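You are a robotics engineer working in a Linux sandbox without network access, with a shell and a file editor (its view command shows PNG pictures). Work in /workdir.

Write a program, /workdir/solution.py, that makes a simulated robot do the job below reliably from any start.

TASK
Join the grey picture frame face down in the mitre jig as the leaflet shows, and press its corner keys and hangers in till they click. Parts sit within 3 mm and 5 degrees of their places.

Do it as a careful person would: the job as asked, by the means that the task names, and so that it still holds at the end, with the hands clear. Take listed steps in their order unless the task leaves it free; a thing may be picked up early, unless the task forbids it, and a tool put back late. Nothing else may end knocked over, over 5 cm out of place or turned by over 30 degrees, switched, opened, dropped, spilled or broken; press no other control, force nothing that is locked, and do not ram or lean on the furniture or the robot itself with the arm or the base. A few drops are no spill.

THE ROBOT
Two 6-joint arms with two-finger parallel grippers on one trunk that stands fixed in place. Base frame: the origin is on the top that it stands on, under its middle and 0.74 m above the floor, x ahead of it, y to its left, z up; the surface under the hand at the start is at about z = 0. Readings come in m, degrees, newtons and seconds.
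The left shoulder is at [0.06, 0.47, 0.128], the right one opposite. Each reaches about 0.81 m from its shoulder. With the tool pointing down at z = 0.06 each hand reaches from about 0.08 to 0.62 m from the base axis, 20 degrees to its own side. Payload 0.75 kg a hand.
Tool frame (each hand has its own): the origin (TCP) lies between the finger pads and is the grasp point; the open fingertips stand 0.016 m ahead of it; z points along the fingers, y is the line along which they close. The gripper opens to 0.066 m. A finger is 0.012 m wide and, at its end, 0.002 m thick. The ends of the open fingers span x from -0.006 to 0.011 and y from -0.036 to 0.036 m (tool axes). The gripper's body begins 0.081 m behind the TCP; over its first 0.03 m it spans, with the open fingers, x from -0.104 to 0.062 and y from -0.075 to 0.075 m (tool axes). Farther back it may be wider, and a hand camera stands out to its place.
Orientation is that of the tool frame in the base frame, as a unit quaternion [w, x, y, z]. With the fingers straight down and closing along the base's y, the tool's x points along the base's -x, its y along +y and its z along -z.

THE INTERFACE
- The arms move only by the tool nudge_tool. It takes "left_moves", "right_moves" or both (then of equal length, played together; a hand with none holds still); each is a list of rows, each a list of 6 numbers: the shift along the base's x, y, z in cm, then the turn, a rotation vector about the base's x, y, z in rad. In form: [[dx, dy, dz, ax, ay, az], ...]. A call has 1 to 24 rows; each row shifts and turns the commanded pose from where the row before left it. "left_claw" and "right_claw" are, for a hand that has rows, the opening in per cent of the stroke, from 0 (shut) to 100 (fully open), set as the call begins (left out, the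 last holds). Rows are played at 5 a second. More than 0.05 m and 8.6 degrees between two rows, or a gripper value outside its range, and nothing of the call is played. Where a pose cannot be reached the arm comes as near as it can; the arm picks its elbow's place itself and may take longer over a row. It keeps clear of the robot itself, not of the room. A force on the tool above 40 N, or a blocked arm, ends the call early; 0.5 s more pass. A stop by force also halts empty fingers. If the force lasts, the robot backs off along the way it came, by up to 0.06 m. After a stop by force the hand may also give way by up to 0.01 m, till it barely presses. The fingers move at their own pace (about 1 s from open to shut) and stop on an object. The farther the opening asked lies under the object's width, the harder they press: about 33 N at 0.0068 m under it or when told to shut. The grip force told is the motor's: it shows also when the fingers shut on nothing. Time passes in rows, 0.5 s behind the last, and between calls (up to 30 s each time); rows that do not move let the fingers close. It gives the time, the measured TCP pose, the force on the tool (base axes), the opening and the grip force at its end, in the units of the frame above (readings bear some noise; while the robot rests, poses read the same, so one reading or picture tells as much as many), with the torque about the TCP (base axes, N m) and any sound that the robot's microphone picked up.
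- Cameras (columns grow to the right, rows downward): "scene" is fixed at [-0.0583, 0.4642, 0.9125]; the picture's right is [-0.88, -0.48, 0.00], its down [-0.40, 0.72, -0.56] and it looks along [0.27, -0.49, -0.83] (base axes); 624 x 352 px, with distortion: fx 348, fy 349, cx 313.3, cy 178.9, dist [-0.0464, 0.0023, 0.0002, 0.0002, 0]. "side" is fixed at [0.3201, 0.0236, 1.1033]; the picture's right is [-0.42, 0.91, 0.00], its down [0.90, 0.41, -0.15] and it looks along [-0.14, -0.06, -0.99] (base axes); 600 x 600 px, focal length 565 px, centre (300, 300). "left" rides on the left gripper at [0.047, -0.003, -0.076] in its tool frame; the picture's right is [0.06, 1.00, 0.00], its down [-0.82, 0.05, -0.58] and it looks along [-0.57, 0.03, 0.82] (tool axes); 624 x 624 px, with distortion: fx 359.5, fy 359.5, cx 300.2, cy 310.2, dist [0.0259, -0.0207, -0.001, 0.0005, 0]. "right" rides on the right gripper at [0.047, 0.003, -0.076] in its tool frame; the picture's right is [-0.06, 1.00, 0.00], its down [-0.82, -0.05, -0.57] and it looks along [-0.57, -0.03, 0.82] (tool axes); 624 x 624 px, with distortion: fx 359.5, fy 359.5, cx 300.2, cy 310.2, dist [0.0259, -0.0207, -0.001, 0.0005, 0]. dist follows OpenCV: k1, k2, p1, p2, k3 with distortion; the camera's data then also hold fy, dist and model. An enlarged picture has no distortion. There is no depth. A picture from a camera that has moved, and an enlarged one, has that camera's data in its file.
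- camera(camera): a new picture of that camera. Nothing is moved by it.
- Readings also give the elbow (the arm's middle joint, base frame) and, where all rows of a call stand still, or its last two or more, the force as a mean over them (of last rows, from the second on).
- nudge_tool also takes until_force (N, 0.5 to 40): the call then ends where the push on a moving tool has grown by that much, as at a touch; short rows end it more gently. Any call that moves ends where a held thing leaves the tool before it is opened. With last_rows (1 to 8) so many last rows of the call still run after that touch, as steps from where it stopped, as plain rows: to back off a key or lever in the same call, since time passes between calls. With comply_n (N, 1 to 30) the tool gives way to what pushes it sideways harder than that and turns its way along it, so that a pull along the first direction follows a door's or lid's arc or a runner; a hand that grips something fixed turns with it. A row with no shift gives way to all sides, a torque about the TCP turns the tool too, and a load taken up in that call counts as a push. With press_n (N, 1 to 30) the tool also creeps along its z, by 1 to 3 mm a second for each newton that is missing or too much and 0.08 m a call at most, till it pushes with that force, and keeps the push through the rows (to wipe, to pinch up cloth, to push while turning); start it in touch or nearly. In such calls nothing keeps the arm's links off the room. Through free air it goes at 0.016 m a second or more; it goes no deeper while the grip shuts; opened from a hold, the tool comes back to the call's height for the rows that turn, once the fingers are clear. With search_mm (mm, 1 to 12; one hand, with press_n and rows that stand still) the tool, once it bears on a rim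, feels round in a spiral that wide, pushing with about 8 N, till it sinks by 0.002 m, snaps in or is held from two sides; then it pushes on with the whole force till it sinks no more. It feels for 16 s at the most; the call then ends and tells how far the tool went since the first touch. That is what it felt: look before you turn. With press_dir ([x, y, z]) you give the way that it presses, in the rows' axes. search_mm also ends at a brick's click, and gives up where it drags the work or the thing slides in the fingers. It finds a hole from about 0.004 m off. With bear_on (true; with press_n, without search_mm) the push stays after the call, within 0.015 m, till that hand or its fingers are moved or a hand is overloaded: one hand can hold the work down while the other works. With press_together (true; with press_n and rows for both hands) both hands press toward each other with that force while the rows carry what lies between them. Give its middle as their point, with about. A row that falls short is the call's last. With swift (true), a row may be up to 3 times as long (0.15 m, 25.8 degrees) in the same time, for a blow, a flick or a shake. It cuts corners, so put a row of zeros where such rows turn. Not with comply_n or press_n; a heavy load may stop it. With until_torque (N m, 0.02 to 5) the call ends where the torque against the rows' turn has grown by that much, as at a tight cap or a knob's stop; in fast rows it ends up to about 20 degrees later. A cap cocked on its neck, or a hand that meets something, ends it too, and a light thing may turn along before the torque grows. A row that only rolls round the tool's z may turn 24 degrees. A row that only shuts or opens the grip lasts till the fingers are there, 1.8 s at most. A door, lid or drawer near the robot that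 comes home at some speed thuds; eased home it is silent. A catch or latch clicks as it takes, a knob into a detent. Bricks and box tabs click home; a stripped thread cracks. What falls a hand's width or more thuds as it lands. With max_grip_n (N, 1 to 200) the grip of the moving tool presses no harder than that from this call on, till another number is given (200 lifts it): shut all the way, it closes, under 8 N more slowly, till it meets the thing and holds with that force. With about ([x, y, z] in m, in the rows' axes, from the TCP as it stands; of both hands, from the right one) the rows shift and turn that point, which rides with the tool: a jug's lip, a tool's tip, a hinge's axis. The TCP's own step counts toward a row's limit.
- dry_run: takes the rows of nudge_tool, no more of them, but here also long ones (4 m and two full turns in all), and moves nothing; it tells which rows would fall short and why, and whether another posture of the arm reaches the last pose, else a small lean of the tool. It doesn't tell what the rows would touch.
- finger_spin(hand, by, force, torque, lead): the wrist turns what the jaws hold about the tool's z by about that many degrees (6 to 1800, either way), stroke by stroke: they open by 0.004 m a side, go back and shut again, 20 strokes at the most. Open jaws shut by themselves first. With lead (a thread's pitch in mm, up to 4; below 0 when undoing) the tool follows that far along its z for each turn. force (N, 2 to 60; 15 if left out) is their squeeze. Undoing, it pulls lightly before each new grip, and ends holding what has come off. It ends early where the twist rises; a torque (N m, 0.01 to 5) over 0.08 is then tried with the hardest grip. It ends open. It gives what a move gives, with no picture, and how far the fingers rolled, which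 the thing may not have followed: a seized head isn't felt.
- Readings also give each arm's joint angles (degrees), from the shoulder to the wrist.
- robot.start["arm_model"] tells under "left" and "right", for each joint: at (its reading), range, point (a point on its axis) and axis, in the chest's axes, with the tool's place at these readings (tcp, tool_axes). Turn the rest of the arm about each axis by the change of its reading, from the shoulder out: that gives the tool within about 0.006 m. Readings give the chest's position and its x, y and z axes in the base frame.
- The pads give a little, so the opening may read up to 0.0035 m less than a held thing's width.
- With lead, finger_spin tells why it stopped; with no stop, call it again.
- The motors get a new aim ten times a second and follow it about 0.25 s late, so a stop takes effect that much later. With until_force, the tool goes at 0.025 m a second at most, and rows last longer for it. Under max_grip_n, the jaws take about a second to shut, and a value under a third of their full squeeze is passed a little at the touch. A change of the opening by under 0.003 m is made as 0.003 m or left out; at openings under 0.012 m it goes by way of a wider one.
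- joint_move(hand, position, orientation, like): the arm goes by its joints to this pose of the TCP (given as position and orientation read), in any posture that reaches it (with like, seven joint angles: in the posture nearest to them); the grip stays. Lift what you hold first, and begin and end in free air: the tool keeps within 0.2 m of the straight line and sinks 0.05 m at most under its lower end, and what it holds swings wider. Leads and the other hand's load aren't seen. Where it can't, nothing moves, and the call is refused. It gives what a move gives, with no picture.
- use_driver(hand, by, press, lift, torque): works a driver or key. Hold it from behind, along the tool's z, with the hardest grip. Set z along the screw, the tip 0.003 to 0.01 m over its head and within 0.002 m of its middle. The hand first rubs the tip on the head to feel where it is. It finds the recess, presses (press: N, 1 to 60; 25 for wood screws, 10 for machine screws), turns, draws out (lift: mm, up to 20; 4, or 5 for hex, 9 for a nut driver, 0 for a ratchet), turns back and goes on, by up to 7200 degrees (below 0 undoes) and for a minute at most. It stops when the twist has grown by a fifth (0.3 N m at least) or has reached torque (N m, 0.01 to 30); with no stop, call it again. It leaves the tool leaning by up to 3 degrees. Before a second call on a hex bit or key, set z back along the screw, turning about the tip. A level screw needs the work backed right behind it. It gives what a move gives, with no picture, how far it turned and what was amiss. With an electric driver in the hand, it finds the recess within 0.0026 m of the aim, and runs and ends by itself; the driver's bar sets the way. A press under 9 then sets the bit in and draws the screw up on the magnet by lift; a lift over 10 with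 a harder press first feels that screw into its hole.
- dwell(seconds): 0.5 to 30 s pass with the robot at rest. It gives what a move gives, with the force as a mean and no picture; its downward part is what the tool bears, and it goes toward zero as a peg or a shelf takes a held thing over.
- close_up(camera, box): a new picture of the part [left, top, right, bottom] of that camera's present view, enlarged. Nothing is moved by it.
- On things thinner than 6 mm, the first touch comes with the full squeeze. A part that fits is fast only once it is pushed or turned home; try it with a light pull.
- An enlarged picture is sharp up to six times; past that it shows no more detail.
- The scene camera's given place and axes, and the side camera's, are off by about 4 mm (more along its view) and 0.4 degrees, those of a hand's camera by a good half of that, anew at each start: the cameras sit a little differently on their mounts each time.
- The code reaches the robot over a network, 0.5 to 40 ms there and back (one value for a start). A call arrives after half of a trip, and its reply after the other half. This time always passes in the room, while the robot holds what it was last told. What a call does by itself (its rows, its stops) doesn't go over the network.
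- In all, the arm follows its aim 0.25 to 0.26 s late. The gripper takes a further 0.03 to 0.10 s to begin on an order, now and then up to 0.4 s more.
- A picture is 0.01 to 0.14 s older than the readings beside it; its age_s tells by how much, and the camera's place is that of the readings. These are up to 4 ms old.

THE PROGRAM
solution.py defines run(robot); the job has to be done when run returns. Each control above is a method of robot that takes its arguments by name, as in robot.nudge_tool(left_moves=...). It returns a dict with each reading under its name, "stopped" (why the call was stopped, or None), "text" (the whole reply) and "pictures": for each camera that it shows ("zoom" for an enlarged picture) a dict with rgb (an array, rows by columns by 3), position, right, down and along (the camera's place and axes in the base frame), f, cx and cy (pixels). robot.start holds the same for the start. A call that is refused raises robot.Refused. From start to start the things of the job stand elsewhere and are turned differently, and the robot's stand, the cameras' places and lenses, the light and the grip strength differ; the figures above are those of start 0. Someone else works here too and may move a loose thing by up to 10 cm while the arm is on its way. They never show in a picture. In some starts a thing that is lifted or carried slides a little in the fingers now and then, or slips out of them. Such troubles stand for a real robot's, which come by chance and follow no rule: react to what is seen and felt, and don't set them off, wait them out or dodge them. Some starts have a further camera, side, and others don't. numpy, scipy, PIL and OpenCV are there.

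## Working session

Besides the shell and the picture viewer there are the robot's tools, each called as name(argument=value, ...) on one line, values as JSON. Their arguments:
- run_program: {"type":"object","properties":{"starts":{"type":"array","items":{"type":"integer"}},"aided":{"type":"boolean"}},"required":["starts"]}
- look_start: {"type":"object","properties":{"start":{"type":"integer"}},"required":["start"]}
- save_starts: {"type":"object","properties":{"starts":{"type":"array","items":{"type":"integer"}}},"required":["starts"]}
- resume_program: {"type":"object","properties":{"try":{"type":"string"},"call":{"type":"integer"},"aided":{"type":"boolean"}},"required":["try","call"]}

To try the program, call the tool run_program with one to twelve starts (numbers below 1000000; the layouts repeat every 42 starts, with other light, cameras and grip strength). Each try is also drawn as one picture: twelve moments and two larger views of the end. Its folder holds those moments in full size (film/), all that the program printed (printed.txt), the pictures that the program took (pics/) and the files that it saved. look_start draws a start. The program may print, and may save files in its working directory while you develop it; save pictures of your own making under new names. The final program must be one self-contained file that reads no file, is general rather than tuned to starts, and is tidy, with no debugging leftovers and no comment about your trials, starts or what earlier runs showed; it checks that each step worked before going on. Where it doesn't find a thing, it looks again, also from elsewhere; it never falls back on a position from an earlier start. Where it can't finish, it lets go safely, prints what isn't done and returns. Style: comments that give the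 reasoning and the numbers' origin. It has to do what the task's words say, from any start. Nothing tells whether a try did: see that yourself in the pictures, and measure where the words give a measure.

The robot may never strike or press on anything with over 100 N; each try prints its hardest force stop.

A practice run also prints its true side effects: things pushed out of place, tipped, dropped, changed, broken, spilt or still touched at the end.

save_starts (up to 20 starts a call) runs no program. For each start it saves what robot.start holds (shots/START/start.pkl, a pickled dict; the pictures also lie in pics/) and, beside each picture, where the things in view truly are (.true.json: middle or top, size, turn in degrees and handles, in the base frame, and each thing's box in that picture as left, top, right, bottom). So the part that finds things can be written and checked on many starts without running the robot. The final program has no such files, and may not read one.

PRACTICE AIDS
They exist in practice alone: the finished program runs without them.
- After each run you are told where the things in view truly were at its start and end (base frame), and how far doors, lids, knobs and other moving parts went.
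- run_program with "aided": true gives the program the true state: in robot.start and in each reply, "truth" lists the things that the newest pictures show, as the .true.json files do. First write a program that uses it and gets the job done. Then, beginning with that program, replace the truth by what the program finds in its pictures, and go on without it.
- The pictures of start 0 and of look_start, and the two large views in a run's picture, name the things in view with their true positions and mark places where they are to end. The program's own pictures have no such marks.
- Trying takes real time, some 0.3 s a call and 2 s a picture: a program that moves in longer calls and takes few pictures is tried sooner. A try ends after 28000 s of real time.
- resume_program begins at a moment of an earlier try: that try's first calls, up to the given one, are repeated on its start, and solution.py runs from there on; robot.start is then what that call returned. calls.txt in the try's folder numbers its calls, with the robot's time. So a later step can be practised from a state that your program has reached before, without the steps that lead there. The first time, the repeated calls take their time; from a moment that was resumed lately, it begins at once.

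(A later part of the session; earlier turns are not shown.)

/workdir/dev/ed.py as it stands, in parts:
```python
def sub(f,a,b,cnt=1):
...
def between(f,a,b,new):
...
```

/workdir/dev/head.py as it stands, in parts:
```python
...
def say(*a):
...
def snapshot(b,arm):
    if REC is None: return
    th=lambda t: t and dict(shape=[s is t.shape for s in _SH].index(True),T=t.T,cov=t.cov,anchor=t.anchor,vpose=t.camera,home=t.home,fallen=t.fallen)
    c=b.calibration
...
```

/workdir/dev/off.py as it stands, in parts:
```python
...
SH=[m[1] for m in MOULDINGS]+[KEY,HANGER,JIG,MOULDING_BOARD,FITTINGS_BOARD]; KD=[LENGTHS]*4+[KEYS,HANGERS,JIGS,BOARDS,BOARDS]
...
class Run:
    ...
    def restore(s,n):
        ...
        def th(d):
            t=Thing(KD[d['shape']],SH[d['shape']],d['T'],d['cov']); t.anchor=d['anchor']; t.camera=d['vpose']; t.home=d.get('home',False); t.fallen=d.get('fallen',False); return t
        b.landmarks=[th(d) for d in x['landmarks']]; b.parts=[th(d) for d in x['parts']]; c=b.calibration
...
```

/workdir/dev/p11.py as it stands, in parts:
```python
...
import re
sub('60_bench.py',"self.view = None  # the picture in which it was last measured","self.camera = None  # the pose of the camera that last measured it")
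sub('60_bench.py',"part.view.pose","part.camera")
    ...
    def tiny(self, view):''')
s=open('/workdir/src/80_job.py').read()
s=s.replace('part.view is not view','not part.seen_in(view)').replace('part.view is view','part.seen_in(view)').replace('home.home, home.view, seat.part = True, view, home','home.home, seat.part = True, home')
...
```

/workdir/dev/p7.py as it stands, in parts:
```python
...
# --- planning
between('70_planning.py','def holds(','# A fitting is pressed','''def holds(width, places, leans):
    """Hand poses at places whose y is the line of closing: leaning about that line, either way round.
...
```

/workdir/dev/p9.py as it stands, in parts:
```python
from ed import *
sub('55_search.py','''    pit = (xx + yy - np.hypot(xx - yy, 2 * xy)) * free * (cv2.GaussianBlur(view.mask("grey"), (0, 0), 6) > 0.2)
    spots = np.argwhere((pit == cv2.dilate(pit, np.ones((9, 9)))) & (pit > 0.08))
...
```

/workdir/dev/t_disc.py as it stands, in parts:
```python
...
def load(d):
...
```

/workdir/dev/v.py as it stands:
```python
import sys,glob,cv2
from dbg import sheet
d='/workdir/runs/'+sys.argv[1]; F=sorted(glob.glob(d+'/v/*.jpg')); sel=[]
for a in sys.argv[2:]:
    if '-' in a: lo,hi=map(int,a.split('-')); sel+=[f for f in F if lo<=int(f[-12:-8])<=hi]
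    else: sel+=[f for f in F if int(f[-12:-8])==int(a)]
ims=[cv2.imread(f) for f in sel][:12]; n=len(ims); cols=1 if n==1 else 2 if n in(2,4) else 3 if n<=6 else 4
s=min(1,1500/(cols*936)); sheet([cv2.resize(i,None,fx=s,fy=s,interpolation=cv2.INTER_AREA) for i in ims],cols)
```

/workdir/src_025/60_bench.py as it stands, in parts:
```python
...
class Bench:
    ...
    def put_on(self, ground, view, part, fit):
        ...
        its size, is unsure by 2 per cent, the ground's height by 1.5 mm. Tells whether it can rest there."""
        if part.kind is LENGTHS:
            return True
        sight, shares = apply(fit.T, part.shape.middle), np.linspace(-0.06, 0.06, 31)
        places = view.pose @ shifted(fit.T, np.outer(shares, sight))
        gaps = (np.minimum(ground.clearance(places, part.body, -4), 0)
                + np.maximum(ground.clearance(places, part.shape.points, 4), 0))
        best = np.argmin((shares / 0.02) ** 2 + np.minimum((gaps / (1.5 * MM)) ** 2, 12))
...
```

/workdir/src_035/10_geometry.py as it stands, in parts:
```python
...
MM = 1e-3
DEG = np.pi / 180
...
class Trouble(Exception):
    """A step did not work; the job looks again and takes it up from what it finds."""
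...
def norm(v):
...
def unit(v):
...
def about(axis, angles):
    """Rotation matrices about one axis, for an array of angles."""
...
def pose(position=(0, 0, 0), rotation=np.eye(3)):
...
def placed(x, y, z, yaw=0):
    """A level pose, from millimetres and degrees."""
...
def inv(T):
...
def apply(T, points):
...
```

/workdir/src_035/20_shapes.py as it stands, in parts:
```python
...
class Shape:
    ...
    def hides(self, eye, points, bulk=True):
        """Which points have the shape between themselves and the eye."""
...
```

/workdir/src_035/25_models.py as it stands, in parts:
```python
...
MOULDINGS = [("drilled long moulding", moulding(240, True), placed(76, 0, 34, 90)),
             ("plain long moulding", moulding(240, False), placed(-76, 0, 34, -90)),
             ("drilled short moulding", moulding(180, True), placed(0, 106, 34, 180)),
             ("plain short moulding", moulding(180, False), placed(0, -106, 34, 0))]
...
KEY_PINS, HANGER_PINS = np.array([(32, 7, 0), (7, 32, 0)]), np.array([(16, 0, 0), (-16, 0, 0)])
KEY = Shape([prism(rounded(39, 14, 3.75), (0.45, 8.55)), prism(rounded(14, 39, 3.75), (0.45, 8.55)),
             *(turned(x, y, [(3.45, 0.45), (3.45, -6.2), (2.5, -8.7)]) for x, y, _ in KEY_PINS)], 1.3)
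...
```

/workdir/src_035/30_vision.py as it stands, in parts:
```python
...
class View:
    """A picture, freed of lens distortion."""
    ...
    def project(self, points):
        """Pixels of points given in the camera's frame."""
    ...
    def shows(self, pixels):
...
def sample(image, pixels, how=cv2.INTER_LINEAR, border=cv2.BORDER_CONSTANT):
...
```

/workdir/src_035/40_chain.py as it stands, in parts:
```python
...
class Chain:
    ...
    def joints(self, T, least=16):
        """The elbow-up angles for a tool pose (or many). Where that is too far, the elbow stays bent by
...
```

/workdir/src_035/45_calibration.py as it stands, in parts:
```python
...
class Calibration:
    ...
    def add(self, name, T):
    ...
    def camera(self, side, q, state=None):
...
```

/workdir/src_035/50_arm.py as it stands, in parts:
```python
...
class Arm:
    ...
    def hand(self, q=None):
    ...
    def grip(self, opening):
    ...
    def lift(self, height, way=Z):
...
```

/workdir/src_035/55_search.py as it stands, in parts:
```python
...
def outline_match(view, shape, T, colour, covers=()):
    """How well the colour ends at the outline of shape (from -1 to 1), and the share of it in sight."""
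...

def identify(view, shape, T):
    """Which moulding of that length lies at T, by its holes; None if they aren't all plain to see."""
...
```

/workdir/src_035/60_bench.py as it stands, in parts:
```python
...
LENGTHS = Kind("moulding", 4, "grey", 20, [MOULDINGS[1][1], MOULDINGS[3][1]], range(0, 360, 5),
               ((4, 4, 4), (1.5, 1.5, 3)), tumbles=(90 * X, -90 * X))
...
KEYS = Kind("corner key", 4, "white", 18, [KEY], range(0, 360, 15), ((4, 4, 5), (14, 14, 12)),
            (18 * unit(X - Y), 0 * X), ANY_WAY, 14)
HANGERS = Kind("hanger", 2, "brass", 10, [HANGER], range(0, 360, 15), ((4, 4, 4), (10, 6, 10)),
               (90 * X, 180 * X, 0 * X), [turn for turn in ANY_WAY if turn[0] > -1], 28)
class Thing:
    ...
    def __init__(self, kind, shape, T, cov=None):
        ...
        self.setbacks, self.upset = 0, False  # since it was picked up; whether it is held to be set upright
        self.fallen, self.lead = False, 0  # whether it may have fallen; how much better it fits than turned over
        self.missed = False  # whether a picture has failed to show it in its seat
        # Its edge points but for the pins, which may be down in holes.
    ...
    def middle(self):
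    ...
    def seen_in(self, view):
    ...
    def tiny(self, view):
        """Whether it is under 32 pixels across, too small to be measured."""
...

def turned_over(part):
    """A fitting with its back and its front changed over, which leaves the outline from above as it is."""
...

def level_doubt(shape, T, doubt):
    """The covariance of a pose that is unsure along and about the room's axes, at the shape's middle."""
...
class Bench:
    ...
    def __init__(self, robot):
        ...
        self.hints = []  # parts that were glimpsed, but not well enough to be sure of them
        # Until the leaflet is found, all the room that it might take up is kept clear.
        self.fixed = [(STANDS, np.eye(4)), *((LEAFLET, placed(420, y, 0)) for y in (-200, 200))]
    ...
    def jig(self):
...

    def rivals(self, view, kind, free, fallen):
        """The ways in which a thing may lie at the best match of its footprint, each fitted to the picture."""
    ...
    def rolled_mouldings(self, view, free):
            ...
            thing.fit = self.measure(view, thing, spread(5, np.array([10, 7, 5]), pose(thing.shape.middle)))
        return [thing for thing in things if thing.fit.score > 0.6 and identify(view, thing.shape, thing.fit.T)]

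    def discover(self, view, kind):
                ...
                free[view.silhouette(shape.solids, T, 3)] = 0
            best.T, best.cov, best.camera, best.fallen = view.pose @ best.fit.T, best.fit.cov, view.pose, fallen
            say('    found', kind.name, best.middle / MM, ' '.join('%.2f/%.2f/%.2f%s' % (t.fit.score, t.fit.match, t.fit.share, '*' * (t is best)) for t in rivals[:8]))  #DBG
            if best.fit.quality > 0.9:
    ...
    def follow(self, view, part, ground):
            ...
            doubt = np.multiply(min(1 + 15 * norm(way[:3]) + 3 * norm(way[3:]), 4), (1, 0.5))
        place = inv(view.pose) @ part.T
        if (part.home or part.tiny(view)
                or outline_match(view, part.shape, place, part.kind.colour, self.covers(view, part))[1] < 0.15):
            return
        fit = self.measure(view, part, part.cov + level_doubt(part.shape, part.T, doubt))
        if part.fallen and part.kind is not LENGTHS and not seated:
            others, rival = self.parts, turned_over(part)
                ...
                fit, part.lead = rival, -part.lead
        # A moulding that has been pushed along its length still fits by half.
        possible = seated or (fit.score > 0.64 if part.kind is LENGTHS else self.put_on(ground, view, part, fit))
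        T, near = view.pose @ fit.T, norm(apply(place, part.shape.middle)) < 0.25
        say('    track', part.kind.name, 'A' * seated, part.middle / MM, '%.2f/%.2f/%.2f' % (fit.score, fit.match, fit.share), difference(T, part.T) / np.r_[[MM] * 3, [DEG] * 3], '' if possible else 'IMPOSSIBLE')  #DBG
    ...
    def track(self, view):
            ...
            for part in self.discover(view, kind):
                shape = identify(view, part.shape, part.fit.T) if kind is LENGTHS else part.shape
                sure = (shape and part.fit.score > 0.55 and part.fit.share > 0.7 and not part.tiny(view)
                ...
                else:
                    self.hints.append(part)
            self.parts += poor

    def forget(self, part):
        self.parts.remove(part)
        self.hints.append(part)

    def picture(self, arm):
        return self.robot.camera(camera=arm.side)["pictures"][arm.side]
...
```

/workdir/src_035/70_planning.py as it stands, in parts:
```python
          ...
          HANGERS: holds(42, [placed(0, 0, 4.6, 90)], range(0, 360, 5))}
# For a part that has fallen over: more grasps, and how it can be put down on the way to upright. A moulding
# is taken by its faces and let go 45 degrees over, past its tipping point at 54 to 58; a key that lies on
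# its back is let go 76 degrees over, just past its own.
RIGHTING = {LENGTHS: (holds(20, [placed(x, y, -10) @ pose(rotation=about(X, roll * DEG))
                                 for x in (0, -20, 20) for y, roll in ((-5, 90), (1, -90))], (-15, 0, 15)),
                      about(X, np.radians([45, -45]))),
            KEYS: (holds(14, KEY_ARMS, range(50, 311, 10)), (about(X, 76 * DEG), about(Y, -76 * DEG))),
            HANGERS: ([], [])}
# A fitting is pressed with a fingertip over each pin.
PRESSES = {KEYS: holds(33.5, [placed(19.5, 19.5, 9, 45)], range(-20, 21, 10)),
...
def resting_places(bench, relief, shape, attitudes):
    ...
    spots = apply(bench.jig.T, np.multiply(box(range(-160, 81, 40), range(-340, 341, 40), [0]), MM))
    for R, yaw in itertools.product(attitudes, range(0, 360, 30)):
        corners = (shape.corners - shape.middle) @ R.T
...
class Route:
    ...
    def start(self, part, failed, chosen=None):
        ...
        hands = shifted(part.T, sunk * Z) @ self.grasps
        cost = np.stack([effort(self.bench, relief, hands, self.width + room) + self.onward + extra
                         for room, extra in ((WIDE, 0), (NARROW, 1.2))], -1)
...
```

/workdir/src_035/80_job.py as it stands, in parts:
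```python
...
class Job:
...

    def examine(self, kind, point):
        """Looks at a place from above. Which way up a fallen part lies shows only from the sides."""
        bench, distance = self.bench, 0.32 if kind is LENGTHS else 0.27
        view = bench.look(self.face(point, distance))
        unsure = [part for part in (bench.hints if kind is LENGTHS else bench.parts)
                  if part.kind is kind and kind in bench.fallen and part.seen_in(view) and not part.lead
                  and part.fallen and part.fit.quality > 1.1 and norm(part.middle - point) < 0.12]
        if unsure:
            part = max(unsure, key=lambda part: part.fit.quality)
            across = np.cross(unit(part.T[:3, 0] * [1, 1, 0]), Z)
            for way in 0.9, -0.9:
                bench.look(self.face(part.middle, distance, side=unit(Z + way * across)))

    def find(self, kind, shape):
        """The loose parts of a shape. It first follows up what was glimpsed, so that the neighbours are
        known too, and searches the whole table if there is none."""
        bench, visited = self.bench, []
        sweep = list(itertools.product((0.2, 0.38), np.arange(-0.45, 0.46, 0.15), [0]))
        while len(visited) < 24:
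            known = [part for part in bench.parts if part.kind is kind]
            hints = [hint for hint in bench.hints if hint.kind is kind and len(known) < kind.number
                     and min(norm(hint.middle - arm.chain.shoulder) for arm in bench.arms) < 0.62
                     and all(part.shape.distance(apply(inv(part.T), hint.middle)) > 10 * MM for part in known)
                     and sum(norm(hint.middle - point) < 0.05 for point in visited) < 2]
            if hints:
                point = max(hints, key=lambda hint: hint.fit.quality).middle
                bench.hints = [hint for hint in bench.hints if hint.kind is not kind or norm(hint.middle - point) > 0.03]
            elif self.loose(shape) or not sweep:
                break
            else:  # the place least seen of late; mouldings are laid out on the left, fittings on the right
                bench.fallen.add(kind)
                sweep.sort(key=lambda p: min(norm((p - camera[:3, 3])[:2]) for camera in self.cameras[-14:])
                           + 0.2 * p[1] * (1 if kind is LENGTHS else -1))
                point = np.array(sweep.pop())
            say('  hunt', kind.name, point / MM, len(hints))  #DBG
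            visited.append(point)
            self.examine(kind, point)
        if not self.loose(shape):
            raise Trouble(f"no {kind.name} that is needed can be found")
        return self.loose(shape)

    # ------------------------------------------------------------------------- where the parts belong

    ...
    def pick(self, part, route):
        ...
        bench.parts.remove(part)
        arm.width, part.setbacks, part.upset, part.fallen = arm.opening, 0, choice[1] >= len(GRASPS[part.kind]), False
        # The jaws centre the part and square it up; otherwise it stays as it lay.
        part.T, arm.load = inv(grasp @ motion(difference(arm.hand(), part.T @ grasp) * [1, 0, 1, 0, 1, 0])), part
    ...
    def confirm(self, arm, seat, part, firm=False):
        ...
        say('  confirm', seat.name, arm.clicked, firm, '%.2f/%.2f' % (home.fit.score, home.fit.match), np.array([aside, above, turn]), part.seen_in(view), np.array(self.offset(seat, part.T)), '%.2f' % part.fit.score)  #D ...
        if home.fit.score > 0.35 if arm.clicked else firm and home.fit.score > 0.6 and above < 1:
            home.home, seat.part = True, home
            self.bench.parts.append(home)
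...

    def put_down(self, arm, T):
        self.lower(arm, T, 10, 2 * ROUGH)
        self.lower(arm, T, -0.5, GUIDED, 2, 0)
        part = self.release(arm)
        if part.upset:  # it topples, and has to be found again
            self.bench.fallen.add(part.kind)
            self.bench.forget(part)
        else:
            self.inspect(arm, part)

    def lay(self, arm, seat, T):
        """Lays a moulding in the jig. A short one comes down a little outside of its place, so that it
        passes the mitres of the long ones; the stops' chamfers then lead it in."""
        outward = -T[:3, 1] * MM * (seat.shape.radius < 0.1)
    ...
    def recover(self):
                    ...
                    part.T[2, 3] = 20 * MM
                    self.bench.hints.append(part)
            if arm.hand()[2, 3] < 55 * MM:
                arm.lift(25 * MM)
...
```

```bash
cd /workdir/dev; cat > t7.py <<'E'
from off import *
D=pickle.load(open('keys.pkl','rb'))
def feat(d,R=5,sig=0.8):
    v=View.__new__(View); v.f,v.centre,v.valid=d['f'],d['centre'],d['valid']; T=d['Tc']
    eye=inv(T)[:3,3]; top=9*(eye[2]>0); u=np.arange(-7,7.1,.5); G=np.stack(np.meshgrid(u,u,[top]),-1)[:,:,0]*MM; disc=norm(G[...,:2])<=R*MM
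    out=[]
    for pin in KEY_PINS*MM:
        px=v.project(apply(T,G+pin)); ok=(sample(v.valid,px,cv2.INTER_NEAREST)>0)&disc
        if ok.sum()<0.85*disc.sum(): out.append(np.nan); continue
        im=cv2.GaussianBlur(sample(d['tones'][...,0],px,border=cv2.BORDER_REPLICATE),(0,0),sig)
        g=np.stack(np.gradient(im),-1)[ok]*2
        out.append(np.sqrt(np.linalg.eigvalsh(np.cov(g.T))[0]))
    return out,abs(unit(eye-KEY.middle)[2]),norm(eye-KEY.middle)
if __name__=='__main__':
  np.set_printoptions(precision=3,floatmode='maxprec')
  for R,sig in (5,1),(4.5,1),(4,1),(4.5,1.6):
    F=[feat(d,R,sig) for d in D]; f=np.array([x[0] for x in F]); up=np.array([d['tilt']<40 for d in D]); dn=np.array([d['tilt']>140 for d in D]); held=np.array([d['held'] for d in D]); cs=np.array([x[1] for x in F]); dist=np.array([x[2] for x in F])
    m=np.fmin(f[:,0],f[:,1])
    for nm,sel in ('held',held),('near',~held&(dist<.16)&(cs>.6)),('mid',~held&(dist>.16)&(dist<.3)&(cs>.6)),('far',~held&(dist>.3)&(cs>.6)):
        a,b=m[sel&up],m[sel&dn]; a,b=a[a==a],b[b==b]
        print(R,sig,nm,'up',len(a),'/',(sel&up).sum(),np.percentile(a,[50,90,97,100]) if len(a) else '','down',len(b),'/',(sel&dn).sum(),np.percentile(b,[0,5,10,50]) if len(b) else '')
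E
python t7.py
```

```text
5 1 held up 119 / 119 [0.007 0.024 0.031 0.043] down 30 / 30 [0.031 0.032 0.033 0.052]
5 1 near up 153 / 160 [0.003 0.007 0.017 0.041] down 13 / 14 [0.028 0.032 0.035 0.042]
5 1 mid up 47 / 56 [0.004 0.005 0.006 0.008] down 24 / 26 [0.03  0.031 0.035 0.057]
5 1 far up 157 / 175 [0.004 0.007 0.009 0.02 ] down 1 / 1 [0.054 0.054 0.054 0.054]
4.5 1 held up 119 / 119 [0.007 0.023 0.028 0.042] down 30 / 30 [0.031 0.032 0.033 0.052]
4.5 1 near up 153 / 160 [0.003 0.006 0.014 0.021] down 14 / 14 [0.027 0.029 0.03  0.044]
4.5 1 mid up 47 / 56 [0.003 0.005 0.005 0.005] down 25 / 26 [0.032 0.033 0.035 0.065]
4.5 1 far up 157 / 175 [0.003 0.005 0.006 0.013] down 1 / 1 [0.05 0.05 0.05 0.05]
4 1 held up 119 / 119 [0.007 0.021 0.026 0.038] down 30 / 30 [0.03  0.03  0.031 0.05 ]
4 1 near up 153 / 160 [0.003 0.006 0.014 0.02 ] down 14 / 14 [0.022 0.024 0.026 0.043]
4 1 mid up 47 / 56 [0.003 0.005 0.005 0.005] down 25 / 26 [0.029 0.032 0.034 0.061]
4 1 far up 158 / 175 [0.003 0.004 0.005 0.008] down 1 / 1 [0.044 0.044 0.044 0.044]
4.5 1.6 held up 119 / 119 [0.005 0.02  0.026 0.036] down 30 / 30 [0.024 0.025 0.026 0.043]
4.5 1.6 near up 153 / 160 [0.002 0.004 0.012 0.018] down 14 / 14 [0.02  0.023 0.025 0.034]
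4.5 1.6 mid up 47 / 56 [0.002 0.004 0.004 0.005] down 25 / 26 [0.026 0.028 0.029 0.049]
4.5 1.6 far up 157 / 175 [0.003 0.005 0.006 0.014] down 1 / 1 [0.042 0.042 0.042 0.042]
```

```bash
cd /workdir; grep -n "GREMLIN\|to rest\|gripped\|TROUBLE\|  pick" runs/034_start45/say.txt | cut -c1-170 | head -24
```

```text
350:  pick moulding [292.1 261.2  21.9] cost 1.8 0 26 0
370:TROUBLE the moulding is not where it was
398:  pick moulding [298.2 299.3  16.2] cost 2.4 0 26 0
411:  pick moulding [297.8 298.8  16.6] cost 1.4 0 26 0
428:  gripped 27.3
442:GREMLIN moulding #37 [372.4 204.0  63.9] opening 0.0 [([0.411, 0.206, 0.016], 0)]
443:TROUBLE let go on purpose
606:  pick moulding [315.0 274.6  15.5] cost 1.8 0 26 0
621:  pick moulding [314.8 274.4  16.5] cost 0.8 0 26 0
638:  gripped 27.3
654:GREMLIN moulding #60 [366.0 -65.9  54.0] opening 0.0 [([0.417, -0.039, 0.028], 88)]
655:TROUBLE let go on purpose
1729:  pick moulding [417.2 -38.9  22.8] cost 13.5 1 70 0
1758:  pick moulding [414.4 -49.0  29.4] cost 11.7 1 70 0
1794:  gripped 19.2
1809:  to rest [ 136.6 -219.6   24.0] [35.2 35.2 84.9] hand z [ 0.7  0.1 -0.7] x -0.1
2022:  pick moulding [ 143.6 -222.1   12.7] cost inf 0 0 0
2023:TROUBLE no hand can take the moulding as it lies
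3198:TROUBLE no moulding that is needed can be found
4208:TROUBLE no moulding that is needed can be found
```

```bash
cd /workdir; sed -n 1794,1850p runs/034_start45/say.txt | grep -v "tries\|landmark" | cut -c1-170; cd dev; python - <<'E'
from off import *
r=Run('034_start45')
ns=[n for n in r.snaps if 115<n<150]; print(ns)
for n in range(ns[0],ns[0]+34):
    d=r.L[n][2]
    t=[u for u in (d.get('truth') or []) if u['name']=='drilled long moulding']
    print(n,r.L[n][0],r.L[n][1].get('right_claw'),d.get('right_position'),d.get('right_opening'),t and (t[0]['centre'],t[0]['tilt'],t[0]['yaw']),d.get('heard'))
E
```

```text
  gripped 19.2
    load 0.87 189 [ 1.9  0.5  0.2  0.3  0.1 -0.8]
    track moulding  [407.6 212.3  14.1] 0.70/0.60/0.40 [ -5.4 -13.4  -7.8  20.5  -0.8   1.3] 
    track moulding  [368.3 144.8  14.2] 0.82/0.36/0.15 [ 0.5 -0.3 -7.1  2.4  1.4  1.5] 
    picture #161 right tips [408.6 -62.1  50.7]
      truth LOAD drilled long moulding [416.0 -39.0  55.0] 73.0 88 err [-1.2 -1.8 -5.8] dyaw -0.6 tilt 87.3
  to rest [ 136.6 -219.6   24.0] [35.2 35.2 84.9] hand z [ 0.7  0.1 -0.7] x -0.1
    load 0.70 190 [ 0.9 -5.7  0.3 -1.8  0.4 -3.4]
    track moulding  [351.3 354.4  25.1] 0.69/0.01/0.58 [-2.9  6.4 -8.6  0.7  0.1  0.5] 
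  FORGET moulding [351.3 354.4  25.1] 0.69/0.01/0.58 True
    track corner key  [ 430.8 -292.3    8.9] 0.69/0.29/0.90 [ 0.7 -0.5  0.1 -0.1  0.1 -1.4] 
    track corner key  [ 430.6 -292.0    9.1] 0.69/0.29/0.89 [ 0.7 -0.3 -0.2 -0.1  0.1 -1.5] 
    track corner key  [ 315.6 -293.1   17.5] 0.88/0.44/0.62 [ 0.6 -0.9 -0.9  0.3 -0.4  1.0] 
    picture #164 right tips [ 133.1 -243.5   48.3]
      truth LOAD drilled long moulding [ 136.0 -222.0   46.0] 86.0 45 err [ 1.0  1.9 -1.1] dyaw 1.3 tilt 43.3
      settle 0 [  1.7   8.4 -17.6   1.8  -3.0   2.6] 0.0 [-5.0 10.8 -3.2]
      settle 1 [ 0.8 -0.3  0.1  0.1 -0.6 -0.1] 0.4 [-1.8  3.3  6.2]
      settle 0 [  0.9  -0.3 -10.4   0.1  -0.6  -0.1] 0.0 [-1.8  3.3  6.2]
      settle 1 [ 0.9  0.6 -0.8 -0.0  0.3  0.7] 0.0 [-2.7  2.4  6.9]
== stage #169 t=591 wall 2873 ['drilled long moulding']
  hunt moulding [412.8 -59.9  27.2] 17
    track moulding  [411.3 222.9   7.0] 0.85/0.51/0.54 [ -6.2  11.2  -4.8 -20.6   0.0  -1.9] 
    track moulding  [368.5 145.1   7.1] 0.80/0.37/0.40 [ 0.3 -0.6  3.0 -2.8 -1.2 -1.6] 
    track corner key  [ 430.8 -292.3    8.9] 0.81/0.71/0.83 [-0.8  0.4 -0.8  0.1  0.6 -0.5] 
    track corner key  [ 430.6 -292.0    9.1] 0.76/0.74/0.91 [-1.1  0.8 -1.4  0.2  0.6 -0.9] 
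[118, 120, 122, 124, 127, 129, 132, 135, 137, 139, 142, 145, 148]
118 camera None None None ([0.417, -0.039, 0.028], 88, 73.0) None
119 nudge_tool 100.0 [0.5981, -0.5003, 0.2298] 0.066 ([0.417, -0.039, 0.028], 88, 73.0) None
120 camera None None None ([0.417, -0.039, 0.028], 88, 73.0) None
121 nudge_tool 100.0 [0.4512, -0.5691, 0.2437] 0.066 ([0.417, -0.039, 0.028], 88, 73.0) None
122 camera None None None ([0.417, -0.039, 0.028], 88, 73.0) None
123 nudge_tool 100.0 [0.4626, -0.4935, 0.241] 0.066 ([0.417, -0.039, 0.028], 88, 73.0) None
124 camera None None None ([0.417, -0.039, 0.028], 88, 73.0) None
125 nudge_tool None [0.2748, -0.5015, 0.2181] 0.066 ([0.417, -0.039, 0.028], 88, 73.0) None
126 nudge_tool None [0.2745, -0.5014, 0.2177] 0.066 ([0.417, -0.039, 0.028], 88, 73.0) None
127 camera None None None ([0.417, -0.039, 0.028], 88, 73.0) None
128 nudge_tool None [0.274, -0.5012, 0.2172] 0.066 ([0.417, -0.039, 0.028], 88, 73.0) None
129 camera None None None ([0.417, -0.039, 0.028], 88, 73.0) None
130 nudge_tool None [0.2737, -0.5012, 0.217] 0.066 ([0.417, -0.039, 0.028], 88, 73.0) None
131 nudge_tool 100.0 [0.2187, -0.3005, 0.2323] 0.066 ([0.417, -0.039, 0.028], 88, 73.0) None
132 camera None None None ([0.417, -0.039, 0.028], 88, 73.0) None
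133 nudge_tool None [0.2769, -0.5023, 0.2184] 0.066 ([0.417, -0.039, 0.028], 88, 73.0) None
134 nudge_tool None [0.2763, -0.5024, 0.2178] 0.066 ([0.417, -0.039, 0.028], 88, 73.0) None
135 camera None None None ([0.417, -0.039, 0.028], 88, 73.0) None
136 nudge_tool None [0.2759, -0.5025, 0.2175] 0.066 ([0.417, -0.039, 0.028], 88, 73.0) None
137 camera None None None ([0.417, -0.039, 0.028], 88, 73.0) None
138 nudge_tool None [0.2758, -0.5025, 0.2174] 0.066 ([0.417, -0.039, 0.028], 88, 73.0) None
139 camera None None None ([0.417, -0.039, 0.028], 88, 73.0) None
140 nudge_tool None [0.2754, -0.5025, 0.2173] 0.066 ([0.417, -0.039, 0.028], 88, 73.0) None
141 nudge_tool 100.0 [0.3587, -0.0552, 0.2235] 0.066 ([0.417, -0.039, 0.028], 88, 73.0) None
142 camera None None None ([0.417, -0.039, 0.028], 88, 73.0) None
143 nudge_tool 100.0 [0.4329, -0.1641, 0.2576] 0.066 ([0.417, -0.039, 0.028], 88, 73.0) None
144 nudge_tool 100.0 [0.4423, -0.1851, 0.265] 0.066 ([0.417, -0.039, 0.028], 88, 73.0) None
145 camera None None None ([0.417, -0.039, 0.028], 88, 73.0) None
146 nudge_tool None [0.2774, -0.5012, 0.2195] 0.066 ([0.417, -0.039, 0.028], 88, 73.0) None
147 nudge_tool None [0.2768, -0.502, 0.2188] 0.066 ([0.417, -0.039, 0.028], 88, 73.0) None
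148 camera None None None ([0.417, -0.039, 0.028], 88, 73.0) None
149 nudge_tool None [0.2763, -0.5021, 0.2186] 0.066 ([0.417, -0.039, 0.028], 88, 73.0) None
150 nudge_tool 66.66666666666666 [0.4077, -0.0492, 0.0819] 0.044 ([0.417, -0.039, 0.028], 88, 73.0) None
151 camera None None None ([0.417, -0.039, 0.028], 88, 73.0) None
```

```bash
cd /workdir/dev; python - <<'E'
from off import *
r=Run('034_start45')
for n in range(161,174):
    d=r.L[n][2]
    t=[u for u in (d.get('truth') or []) if u['name']=='drilled long moulding']
    print(n,r.L[n][0],r.L[n][1].get('right_claw'),d.get('right_position'),d.get('right_opening'),t and (t[0]['centre'],t[0]['tilt'],t[0]['yaw']),d.get('heard'))
E
python v.py 034_start45 161 164
```

```text
161 camera None None None ([0.416, -0.039, 0.055], 88, 73.0) None
162 nudge_tool None [0.4092, -0.0532, 0.0761] 0.0192 ([0.415, -0.04, 0.059], 88, 73.0) None
163 nudge_tool None [0.1181, -0.2332, 0.062] 0.0192 ([0.136, -0.222, 0.046], 45, 86.0) None
164 camera None None None ([0.136, -0.222, 0.046], 45, 86.0) None
165 nudge_tool None [0.1108, -0.2341, 0.0433] 0.0192 ([0.128, -0.222, 0.028], 47, 89.0) None
166 nudge_tool None [0.1112, -0.2341, 0.0332] 0.0192 ([0.129, -0.222, 0.018], 47, 88.0) None
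167 nudge_tool 45.75757575757575 [0.1119, -0.2347, 0.032] 0.0301 ([0.143, -0.223, 0.014], 90, 88.0) None
168 nudge_tool None [0.1119, -0.235, 0.0319] 0.0301 ([0.143, -0.223, 0.014], 90, 88.0) None
169 nudge_tool None [0.0883, -0.2381, 0.0575] 0.0301 ([0.143, -0.223, 0.014], 90, 88.0) None
170 nudge_tool 100.0 [0.3558, -0.1068, 0.2508] 0.066 ([0.143, -0.223, 0.014], 90, 88.0) None
171 camera None None None ([0.143, -0.223, 0.014], 90, 88.0) None
172 nudge_tool 100.0 [0.3486, -0.1029, 0.2874] 0.066 ([0.143, -0.223, 0.014], 90, 88.0) None
173 camera None None None ([0.143, -0.223, 0.014], 90, 88.0) None
```

View /workdir/dev/m.png

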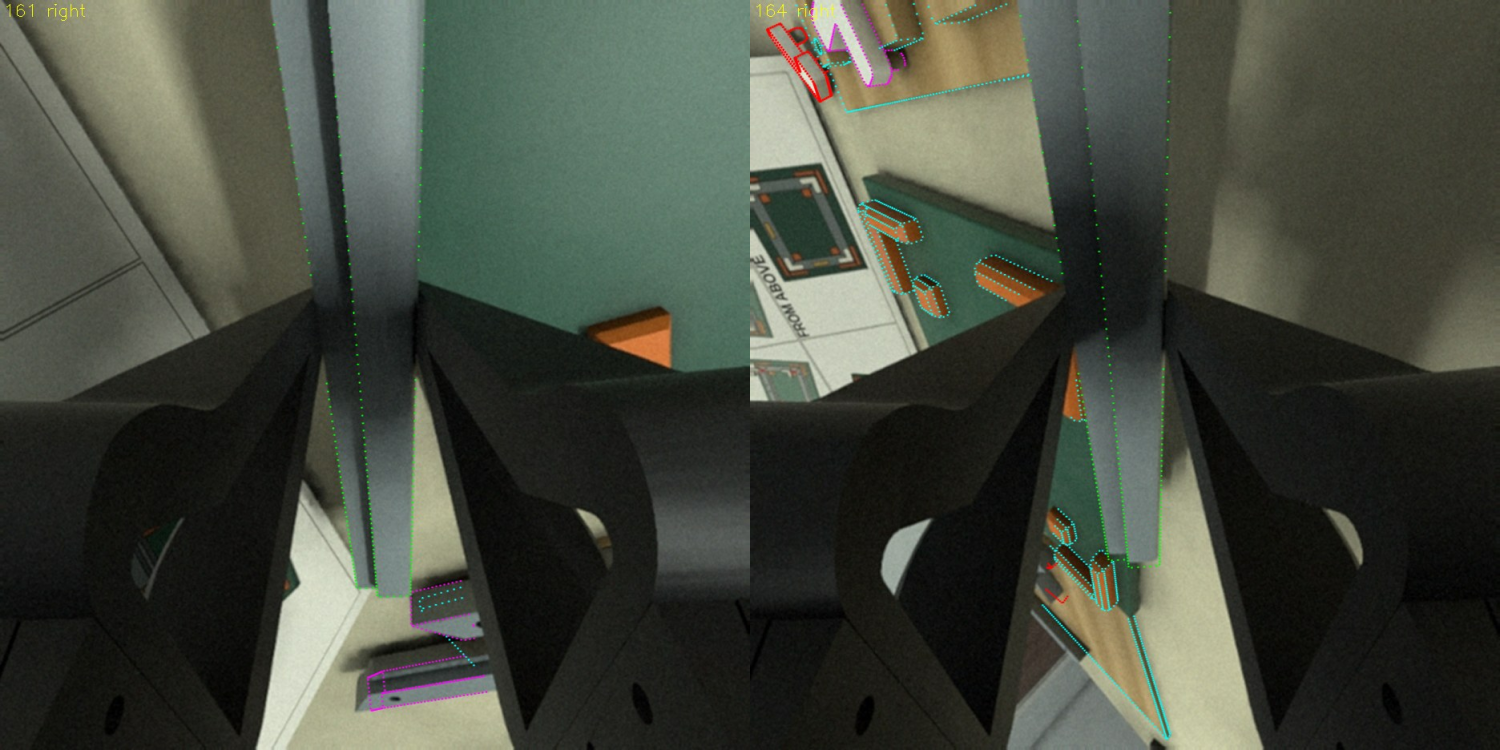

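```bash
cd /workdir/dev; sed -n 1990,2023p ../runs/034_start45/say.txt | grep "picture\|found moul\|143\|14[0-9]\.[0-9] -22" | cut -c1-200; python - <<'E'
from off import *
r=Run('034_start45'); ns=sorted(r.snaps)
for n in ns:
    ps=[p for p in r.snaps[n]['parts'] if p['shape']==0]
    if n>170 and ps: break
print(n); 
b,arm=r.restore([m for m in ns if m<n][-1]); b.look(arm)
p=[p for p in b.parts if p.shape is SH[0]][0]; print(p.middle/MM,p.T[:3,:3])
E
```

```text
    picture #180 right tips [  38.3 -218.3  212.4]
    found moulding [347.9 360.4  16.5] 0.88/0.78/1.00* 0.88/0.78/1.00 0.88/0.76/1.00 0.88/0.78/1.00 0.88/0.76/1.00
    picture #183 left tips [345.1 357.9 228.2]
  pick moulding [ 143.6 -222.1   12.7] cost inf 0 0 0
180Traceback (most recent call last):
  File "<stdin>", line 8, in <module>
IndexError: list index out of range
```

```bash
cd /workdir/dev; python - <<'E'
from off import *
r=Run('034_start45'); ns=sorted(r.snaps)
b,arm=r.restore(183)
p=[p for p in b.parts if p.shape is SH[0]][0]; print(p.middle/MM,p.T[:3,:3])
route=Route(b,LENGTHS,p.shape,[b.jig.T@MOULDINGS[0][2]],True)
n=len(GRASPS[LENGTHS]); print(n,route.onward[:,n:])
hands=p.T@route.grasps; print(effort(b,b.relief(but=p),hands,route.width+NARROW)[:,n:]); print(hands[n:,2,2]); print(b.arms[1].joints(hands[n:n+6])/DEG, b.arms[1].chain.limits/DEG)
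E
```

```text
[ 143.6 -222.1   12.7] [[ 0.0 -0.0  1.0]
 [ 1.0  0.0 -0.0]
 [ 0.0  1.0  0.0]]
50 [[12.3 12.3 12.3 12.3 14.5 13.8 18.2 17.2 13.7 13.8 13.0 13.1 12.6 12.6 12.6 12.6 14.8 14.1 16.9 16.1 14.7 15.0 13.4 13.4 13.6 13.6 12.6 12.6 11.8 11.8  inf  inf 13.6 13.7 13.1 13.4]
 [ inf  inf  inf  inf  inf  inf  inf  inf  inf  inf  inf  inf  inf  inf 28.6  inf  inf  inf  inf  inf  inf  inf  inf  inf  inf  inf  inf  inf  inf  inf  inf  inf  inf  inf  inf  inf]]
[[inf inf inf inf inf inf inf inf inf inf inf inf inf inf inf inf inf inf inf inf inf inf inf inf inf inf inf inf inf inf inf inf inf inf inf inf]
 [inf inf inf inf inf inf 0.7 0.8 0.2 1.7 0.3 5.5 inf inf inf inf inf inf 0.7 0.7 0.2 1.4 0.3 4.6 inf inf inf inf inf inf 0.7 0.8 0.2 2.1 0.3 inf]]
[ 1.0  1.0  1.0  1.0  1.0  1.0 -1.0 -1.0 -1.0 -1.0 -1.0 -1.0  1.0  1.0  1.0  1.0  1.0  1.0 -1.0 -1.0 -1.0 -1.0 -1.0 -1.0  1.0  1.0  1.0  1.0  1.0  1.0 -1.0 -1.0 -1.0 -1.0 -1.0 -1.0]
[[  67.1   87.2  109.4   56.2  172.8 -103.2]
 [  66.6   87.3  111.0   51.9  171.4   72.9]
 [  71.5   86.3  100.0    3.1  172.3 -159.7]
 [  71.2   86.5  101.5    6.9  171.1   24.4]
 [  74.5   84.4   91.8  -15.7  167.6  178.7]
 [  74.3   84.7   93.0  -12.0  166.6    2.5]] [[-175.0  175.0]
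 [-104.0   70.0]
 [   2.0  178.0]
 [-175.0  175.0]
 [-105.0  126.0]
 [-175.0  175.0]]
```

```bash
cd /workdir/dev; cat > p12.py <<'E'
from ed import *
f='55_search.py'
between(f,'def identify(',None,'''def in_sight(view, points, covers):
    """Whether the picture shows all these points, given in the camera's frame."""
    nearer = points - 4 * MM * unit(points)
    return view.shows(view.project(points)).all() and not any(
        shape.hides(inv(T)[:3, 3], apply(inv(T), nearer)).any() for shape, T in covers)


def identify(view, shape, T, covers):
    """Which moulding of that length lies at T, by its holes; None if they aren't all plain to see."""
    drilled, plain = (m for _, m, _ in MOULDINGS if m.radius == shape.radius)
    points = apply(T, drilled.holes[:, None] + np.outer([0, -8, 8], X * MM))
    bright = sample(view.tones, view.project(points))[..., 0]
    dark = bright[:, 1:].min(1) - bright[:, 0] > 0.3
    if in_sight(view, points.reshape(-1, 3), covers) and dark[:2].all() and dark[2] == dark[3]:
        return drilled if dark[2] else plain
    return None


def wrong_way_up(view, T, covers):
    """Whether a key that seems to lie at T shows its other face, which has the same outline.

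    Round a pin the brightness changes in every direction, by 3 per cent a mm or more; on the smooth
    back it is about half a per cent, and a shadow's edge changes it in one direction only."""
    eye, steps, roughness = inv(T)[:3, 3], np.arange(-6, 6.1, 0.5), []
    patch = np.stack(np.meshgrid(steps, steps, [9 * (eye[2] > 0)]), -1)[:, :, 0]
    disc = norm(patch[..., :2]) <= 4.5
    for pin in KEY_PINS:
        points = apply(T, (patch + pin) * MM)
        if abs(unit(eye - pin * MM)[2]) > 0.6 and in_sight(view, points[disc][::5], covers):
            bright = cv2.GaussianBlur(sample(view.tones, view.project(points))[..., 0], (0, 0), 1)
            slopes = np.stack(np.gradient(bright, 0.5), -1)[disc]
            roughness.append(np.linalg.eigvalsh(np.cov(slopes.T))[0] ** 0.5)
    return bool(roughness) and (min(roughness) > 0.024 if eye[2] > 0 else min(roughness) < 0.012)
''')
f='60_bench.py'
sub(f,'''        self.fallen, self.lead = False, 0  # whether it may have fallen; how much better it fits than turned over
''','''        self.promise = 0  # for a hint: how well worth a closer look it is
''')
between(f,'def turned_over(','def level_doubt(','')
sub(f,'''    def rivals(self, view, kind, free, fallen):''','''    def turn_over(self, view, thing, fit):
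        """The fit as it is, or, for a key that lies the other way up, a new one."""
        if thing.kind is not KEYS or not wrong_way_up(view, fit.T, self.covers(view, thing)):
            return fit
        thing.T = view.pose @ fit.T @ pose(9 * MM * Z, about(unit(X + Y), np.pi))
        say('  TURNED', thing.middle / MM, '%.2f' % thing.T[2, 2])  #DBG
        return self.measure(view, thing, level_doubt(KEY, thing.T, (3, 4)))

    def rivals(self, view, kind, free, fallen):''')
sub(f,'''        return [thing for thing in things if thing.fit.score > 0.6 and identify(view, thing.shape, thing.fit.T)]''',
'''        return [t for t in things if t.fit.score > 0.6 and identify(view, t.shape, t.fit.T, self.covers(view))]''')
sub(f,'''            best.T, best.cov, best.camera, best.fallen = view.pose @ best.fit.T, best.fit.cov, view.pose, fallen
''','''            best.fit = self.turn_over(view, best, best.fit)
            best.T, best.cov, best.camera = view.pose @ best.fit.T, best.fit.cov, view.pose
''')
between(f,'''        if part.fallen and part.kind is not LENGTHS and not seated:''','''        # A moulding that has been pushed''','''        if not seated:
            fit = self.turn_over(view, part, fit)
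''')
sub(f,'''        possible = seated or (fit.score > 0.64 if part.kind is LENGTHS else self.put_on(ground, view, part, fit))
''','''        if part.kind is LENGTHS:
            other = identify(view, part.shape, fit.T, covers) not in (None, part.shape)
            possible = seated or fit.score > 0.64 and not other
        else:
            possible = seated or self.put_on(ground, view, part, fit)
''')
sub(f,'''        place = inv(view.pose) @ part.T
        if (part.home or part.tiny(view)
                or outline_match(view, part.shape, place, part.kind.colour, self.covers(view, part))[1] < 0.15):
            return
''','''        place, covers = inv(view.pose) @ part.T, self.covers(view, part)
        if part.home or part.tiny(view) or outline_match(view, part.shape, place, part.kind.colour, covers)[1] < 0.15:
            return
''')
sub(f,'''shape = identify(view, part.shape, part.fit.T) if kind is LENGTHS else part.shape''','''shape = identify(view, part.shape, part.fit.T, self.covers(view)) if kind is LENGTHS else part.shape''')
sub(f,'''                else:
                    self.hints.append(part)
            self.parts += poor

    def forget(self, part):
        self.parts.remove(part)
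        self.hints.append(part)
''','''                else:
                    # Level with the leaflet and behind it stand other things of the same colours.
                    self.hint(part, part.fit.quality - (part.middle[0] > self.fixed[-1][1][0, 3]))
            self.parts += poor
        self.hints = [hint for hint in self.hints if not any(
            part.kind is hint.kind and part.seen_in(view) and part.shape.distance(apply(inv(part.T), hint.middle)) < 10 * MM
            for part in self.parts)]

    def hint(self, part, promise=2):
        """Notes a place to look at; by default one where a part has lately been, which comes first."""
        part.promise = promise
        self.hints.append(part)

    def forget(self, part):
        self.parts.remove(part)
        self.hint(part)
''')
f='70_planning.py'
between(f,'# For a part that has fallen over','# A fitting is pressed','''# For a part that has fallen over: more grasps, and how it can be put down on the way to upright. A moulding
# on its edge is taken by its faces and laid 45 degrees over, which is as far as the hand clears the table;
# a key on its back is taken from an arm's free end, stood on its edge, and then taken anew.
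RIGHTING = {LENGTHS: (holds(20, [placed(x, y, -10) @ pose(rotation=about(X, roll * DEG))
                                 for x in (0, -20, 20) for y, roll in ((-3, 90), (1, -90))], (-15, 0, 15)),
                      about(X, np.radians([45, -45, 90, -90]))),
            KEYS: (holds(14, KEY_ARMS, range(45, 211, 10)), (about(X, 90 * DEG), about(Y, -90 * DEG))),
            HANGERS: ([], [])}
''')
sub(f,'''+ self.onward + extra''','''+ np.minimum(self.onward, 60) + extra''')
f='80_job.py'
between(f,'    def examine(self','    # ------------------------------------------------------------------------- where the parts belong','''    def examine(self, kind, point):
        """Looks at a place from above. A moulding that has fallen on its edge shows its holes only to one side."""
        bench, distance = self.bench, 0.32 if kind is LENGTHS else 0.27
        view = bench.look(self.face(point, distance))
        unsure = [hint for hint in bench.hints if hint.kind is kind is LENGTHS and kind in bench.fallen
                  and hint.seen_in(view) and hint.promise > 1.1 and norm(hint.middle - point) < 0.12]
        if unsure:
            hint = max(unsure, key=lambda hint: hint.promise)
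            across = np.cross(unit(hint.T[:3, 0] * [1, 1, 0]), Z)
            for way in 0.9, -0.9:
                if hint in bench.hints:
                    bench.look(self.face(hint.middle, distance, side=unit(Z + way * across)))

    def find(self, kind, shape):
        """The loose parts of a shape. It first follows up what was glimpsed, so that the neighbours are
        known too, and searches the whole table if there is none."""
        bench, visited = self.bench, []
        sweep = list(itertools.product((0.2, 0.38), np.arange(-0.45, 0.46, 0.15), [0]))
        while len(visited) < (4 if self.loose(shape) else 24):
            known = [part for part in bench.parts if part.kind is kind]
            hints = [hint for hint in bench.hints if hint.kind is kind and len(known) < kind.number
                     and hint.promise > 0.9 * bool(self.loose(shape))
                     and min(norm(hint.middle - arm.chain.shoulder) for arm in bench.arms) < 0.62
                     and all(part.shape.distance(apply(inv(part.T), hint.middle)) > 10 * MM for part in known)
                     and sum(norm(hint.middle - point) < 0.05 for point in visited) < 2]
            if hints:
                point = max(reversed(hints), key=lambda hint: hint.promise).middle
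                bench.hints = [hint for hint in bench.hints if hint.kind is not kind or norm(hint.middle - point) > 0.03]
            elif self.loose(shape) or not sweep:
                break
            else:  # the place least seen of late; mouldings are laid out on the left, fittings on the right
                bench.fallen.add(kind)
                sweep.sort(key=lambda p: min(norm((p - camera[:3, 3])[:2]) for camera in self.cameras[-14:])
                           + 0.2 * p[1] * (1 if kind is LENGTHS else -1))
                point = np.array(sweep.pop())
            say('  hunt', kind.name, point / MM, len(hints))  #DBG
            visited.append(point)
            self.examine(kind, point)
        if not self.loose(shape):
            raise Trouble(f"no {kind.name} that is needed can be found")
        return self.loose(shape)

''')
sub(f,'''        arm.width, part.setbacks, part.upset, part.fallen = arm.opening, 0, choice[1] >= len(GRASPS[part.kind]), False
''','''        arm.width, part.setbacks, part.upset = arm.opening, 0, choice[1] >= len(GRASPS[part.kind])
''')
sub(f,'''        if home.fit.score > 0.35 if arm.clicked else firm and home.fit.score > 0.6 and above < 1:
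''','''        upside_down = part.kind is KEYS and wrong_way_up(view, home.fit.T, [])
        if home.fit.score > 0.35 if arm.clicked else firm and home.fit.score > 0.6 and above < 1 and not upside_down:
''')
between(f,'    def put_down(self','    def lay(self','''    def put_down(self, arm, T):
        self.lower(arm, T, 10, 2 * ROUGH)
        if norm(self.lower(arm, T, -0.5, GUIDED, 2, 0)[:3]) > 8:
            raise Trouble(f"the {arm.load.kind.name} does not get down to where it is to lie")
        if arm.load.kind is not LENGTHS or not 0.5 < T[2, 2] < 0.9:
            return self.inspect(arm, self.release(arm))
        # Laid over, a moulding is barely past its balance, so the upper finger pushes it on before it is let go.
        arm.grip(arm.width + 5 * MM)
        across = arm.hand()[:3, 1]
        arm.lift(10 * MM, -across * np.sign(across[2]))
        self.bench.forget(self.release(arm))

''')
sub(f,'''                    self.bench.hints.append(part)
''','''                    self.bench.hint(part)
''')
E
python p12.py; sed -i 's/,fallen=t.fallen)/)/' head.py; sed -i "s/; t.fallen=d.get('fallen',False)//" off.py; grep -n "\.fallen\|\.lead" ../src/*.py | cut -c1-150; cd ..; python build.py e_job
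```

```text
../src/60_bench.py:82:        self.fallen = set()  # the kinds of which a part may have fallen
../src/60_bench.py:179:        misses, fallen = itertools.count(), kind in self.fallen and len(known) < kind.number
../src/80_job.py:98:        unsure = [hint for hint in bench.hints if hint.kind is kind is LENGTHS and kind in bench.fallen
../src/80_job.py:125:                bench.fallen.add(kind)
../src/80_job.py:414:                    self.bench.fallen.add(part.kind)
2042 lines
```

```bash
cd /workdir/dev; cat > p13.py <<'E'
from ed import *
f='80_job.py'
sub(f,'''        across = arm.hand()[:3, 1]
        arm.lift(10 * MM, -across * np.sign(across[2]))
''','''        across = arm.hand()[:3, 1]
        arm.lift(10 * MM, unit(-across * np.sign(across[2]) * [1, 1, 0.3]))
''')
sub(f,'''            raise Trouble(f"the {arm.load.kind.name} does not get down''','''            self.bench.taken.append(apply(T, arm.load.shape.middle))
            raise Trouble(f"the {arm.load.kind.name} does not get down''')
sub('60_bench.py','''        # Until the leaflet is found''','''        self.taken = []  # places that seemed free, but where a part could not be put down
        # Until the leaflet is found''')
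sub('70_planning.py','''    for R, yaw in itertools.product(attitudes''','''    for place in bench.taken:
        spots = spots[norm((spots - place)[:, :2]) > 50 * MM]
    for R, yaw in itertools.product(attitudes''')
E
python p13.py; cd ..; python build.py e_job; sed -n 205,212p runs/034_start43/calls.txt | cut -c1-100
```

```text
2046 lines
205 381.6 s nudge_tool
206 382.9 s nudge_tool
207 383.9 s nudge_tool
208 386.0 s nudge_tool
209 386.1 s camera
210 396.0 s nudge_tool
211 397.1 s nudge_tool
212 397.2 s camera
```

resume_program(try="034_start43", call=208, aided=true)

```text
start 43: the program ran to its end; ended at 1124 s after 335 calls; force stops 0; side effects: none; picture: runs/036_start43/film.png
truly, at the start (base frame, m): plain long moulding middle [0.315, 0.367, 0.016], turned 6.0 degrees; plain short moulding middle [0.361, 0.503, 0.016], turned -159.0 degrees; drilled long moulding middle [0.309, 0.427, 0.016], turned 6.0 degrees; drilled short moulding middle [0.321, 0.307, 0.016], turned 6.0 degrees; corner key middle [0.27, -0.334, 0.009], turned 106.0 degrees; corner key middle [0.181, -0.123, 0.012], turned -108.0 degrees; corner key middle [0.255, -0.227, 0.017], turned 180.0 degrees; corner key middle [0.36, -0.331, 0.009], turned 140.0 degrees; bridge hanger middle [0.349, -0.21, 0.011], turned 103.0 degrees; bridge hanger middle [0.427, -0.314, 0.007], turned 83.0 degrees; fittings board middle [0.31, -0.21, 0.009], turned -90.0 degrees; mitre jig middle [0.29, 0.07, 0.014], turned -90.0 degrees; joining leaflet middle [0.563, 0.024, 0.133], turned -87.0 degrees; moulding board middle [0.312, 0.397, 0.003], turned -84.0 degrees; lantern plinth middle [0.564, -0.382, 0.012], turned -64.0 degrees
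truly, at the end (base frame, m): plain long moulding middle [0.214, 0.069, 0.024], turned -90.0 degrees; plain short moulding middle [0.29, -0.036, 0.024], turned 0.0 degrees; drilled long moulding middle [0.366, 0.069, 0.024], turned 90.0 degrees; drilled short moulding middle [0.291, 0.175, 0.024], turned 180.0 degrees; corner key middle [0.357, 0.166, 0.037], turned -179.0 degrees; corner key middle [0.357, -0.027, 0.035], turned 91.0 degrees; corner key middle [0.224, 0.166, 0.034], turned -90.0 degrees; corner key middle [0.224, -0.027, 0.034], turned 0.0 degrees; bridge hanger middle [0.349, -0.21, 0.011], turned 103.0 degrees; bridge hanger middle [0.427, -0.314, 0.007], turned 82.0 degrees; moulding board middle [0.312, 0.397, 0.003], turned -84.0 degrees; fittings board middle [0.31, -0.21, 0.009], turned -90.0 degrees; lantern plinth middle [0.564, -0.382, 0.012], turned -64.0 degrees
Setback: the corner key is not where it was
Setback: the corner key is not where it was
Setback: the corner key is not where it was
Setback: the corner key is not where it was
Setback: the corner key is not where it was
Setback: the corner key is not where it was
Setback: the corner key is not where it was
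Setback: the corner key is not where it was
Setback: the corner key is not where it was
Setback: the corner key is not where it was
Setback: the corner key is not where it was
Setback: the corner key is not where it was
Setback: the corner key is not where it was
Setback: the corner key is not where it was
Setback: the corner key is not where it was
Setback: the corner key is not where it was
Not done: far left corner key, far hanger, left hanger
```

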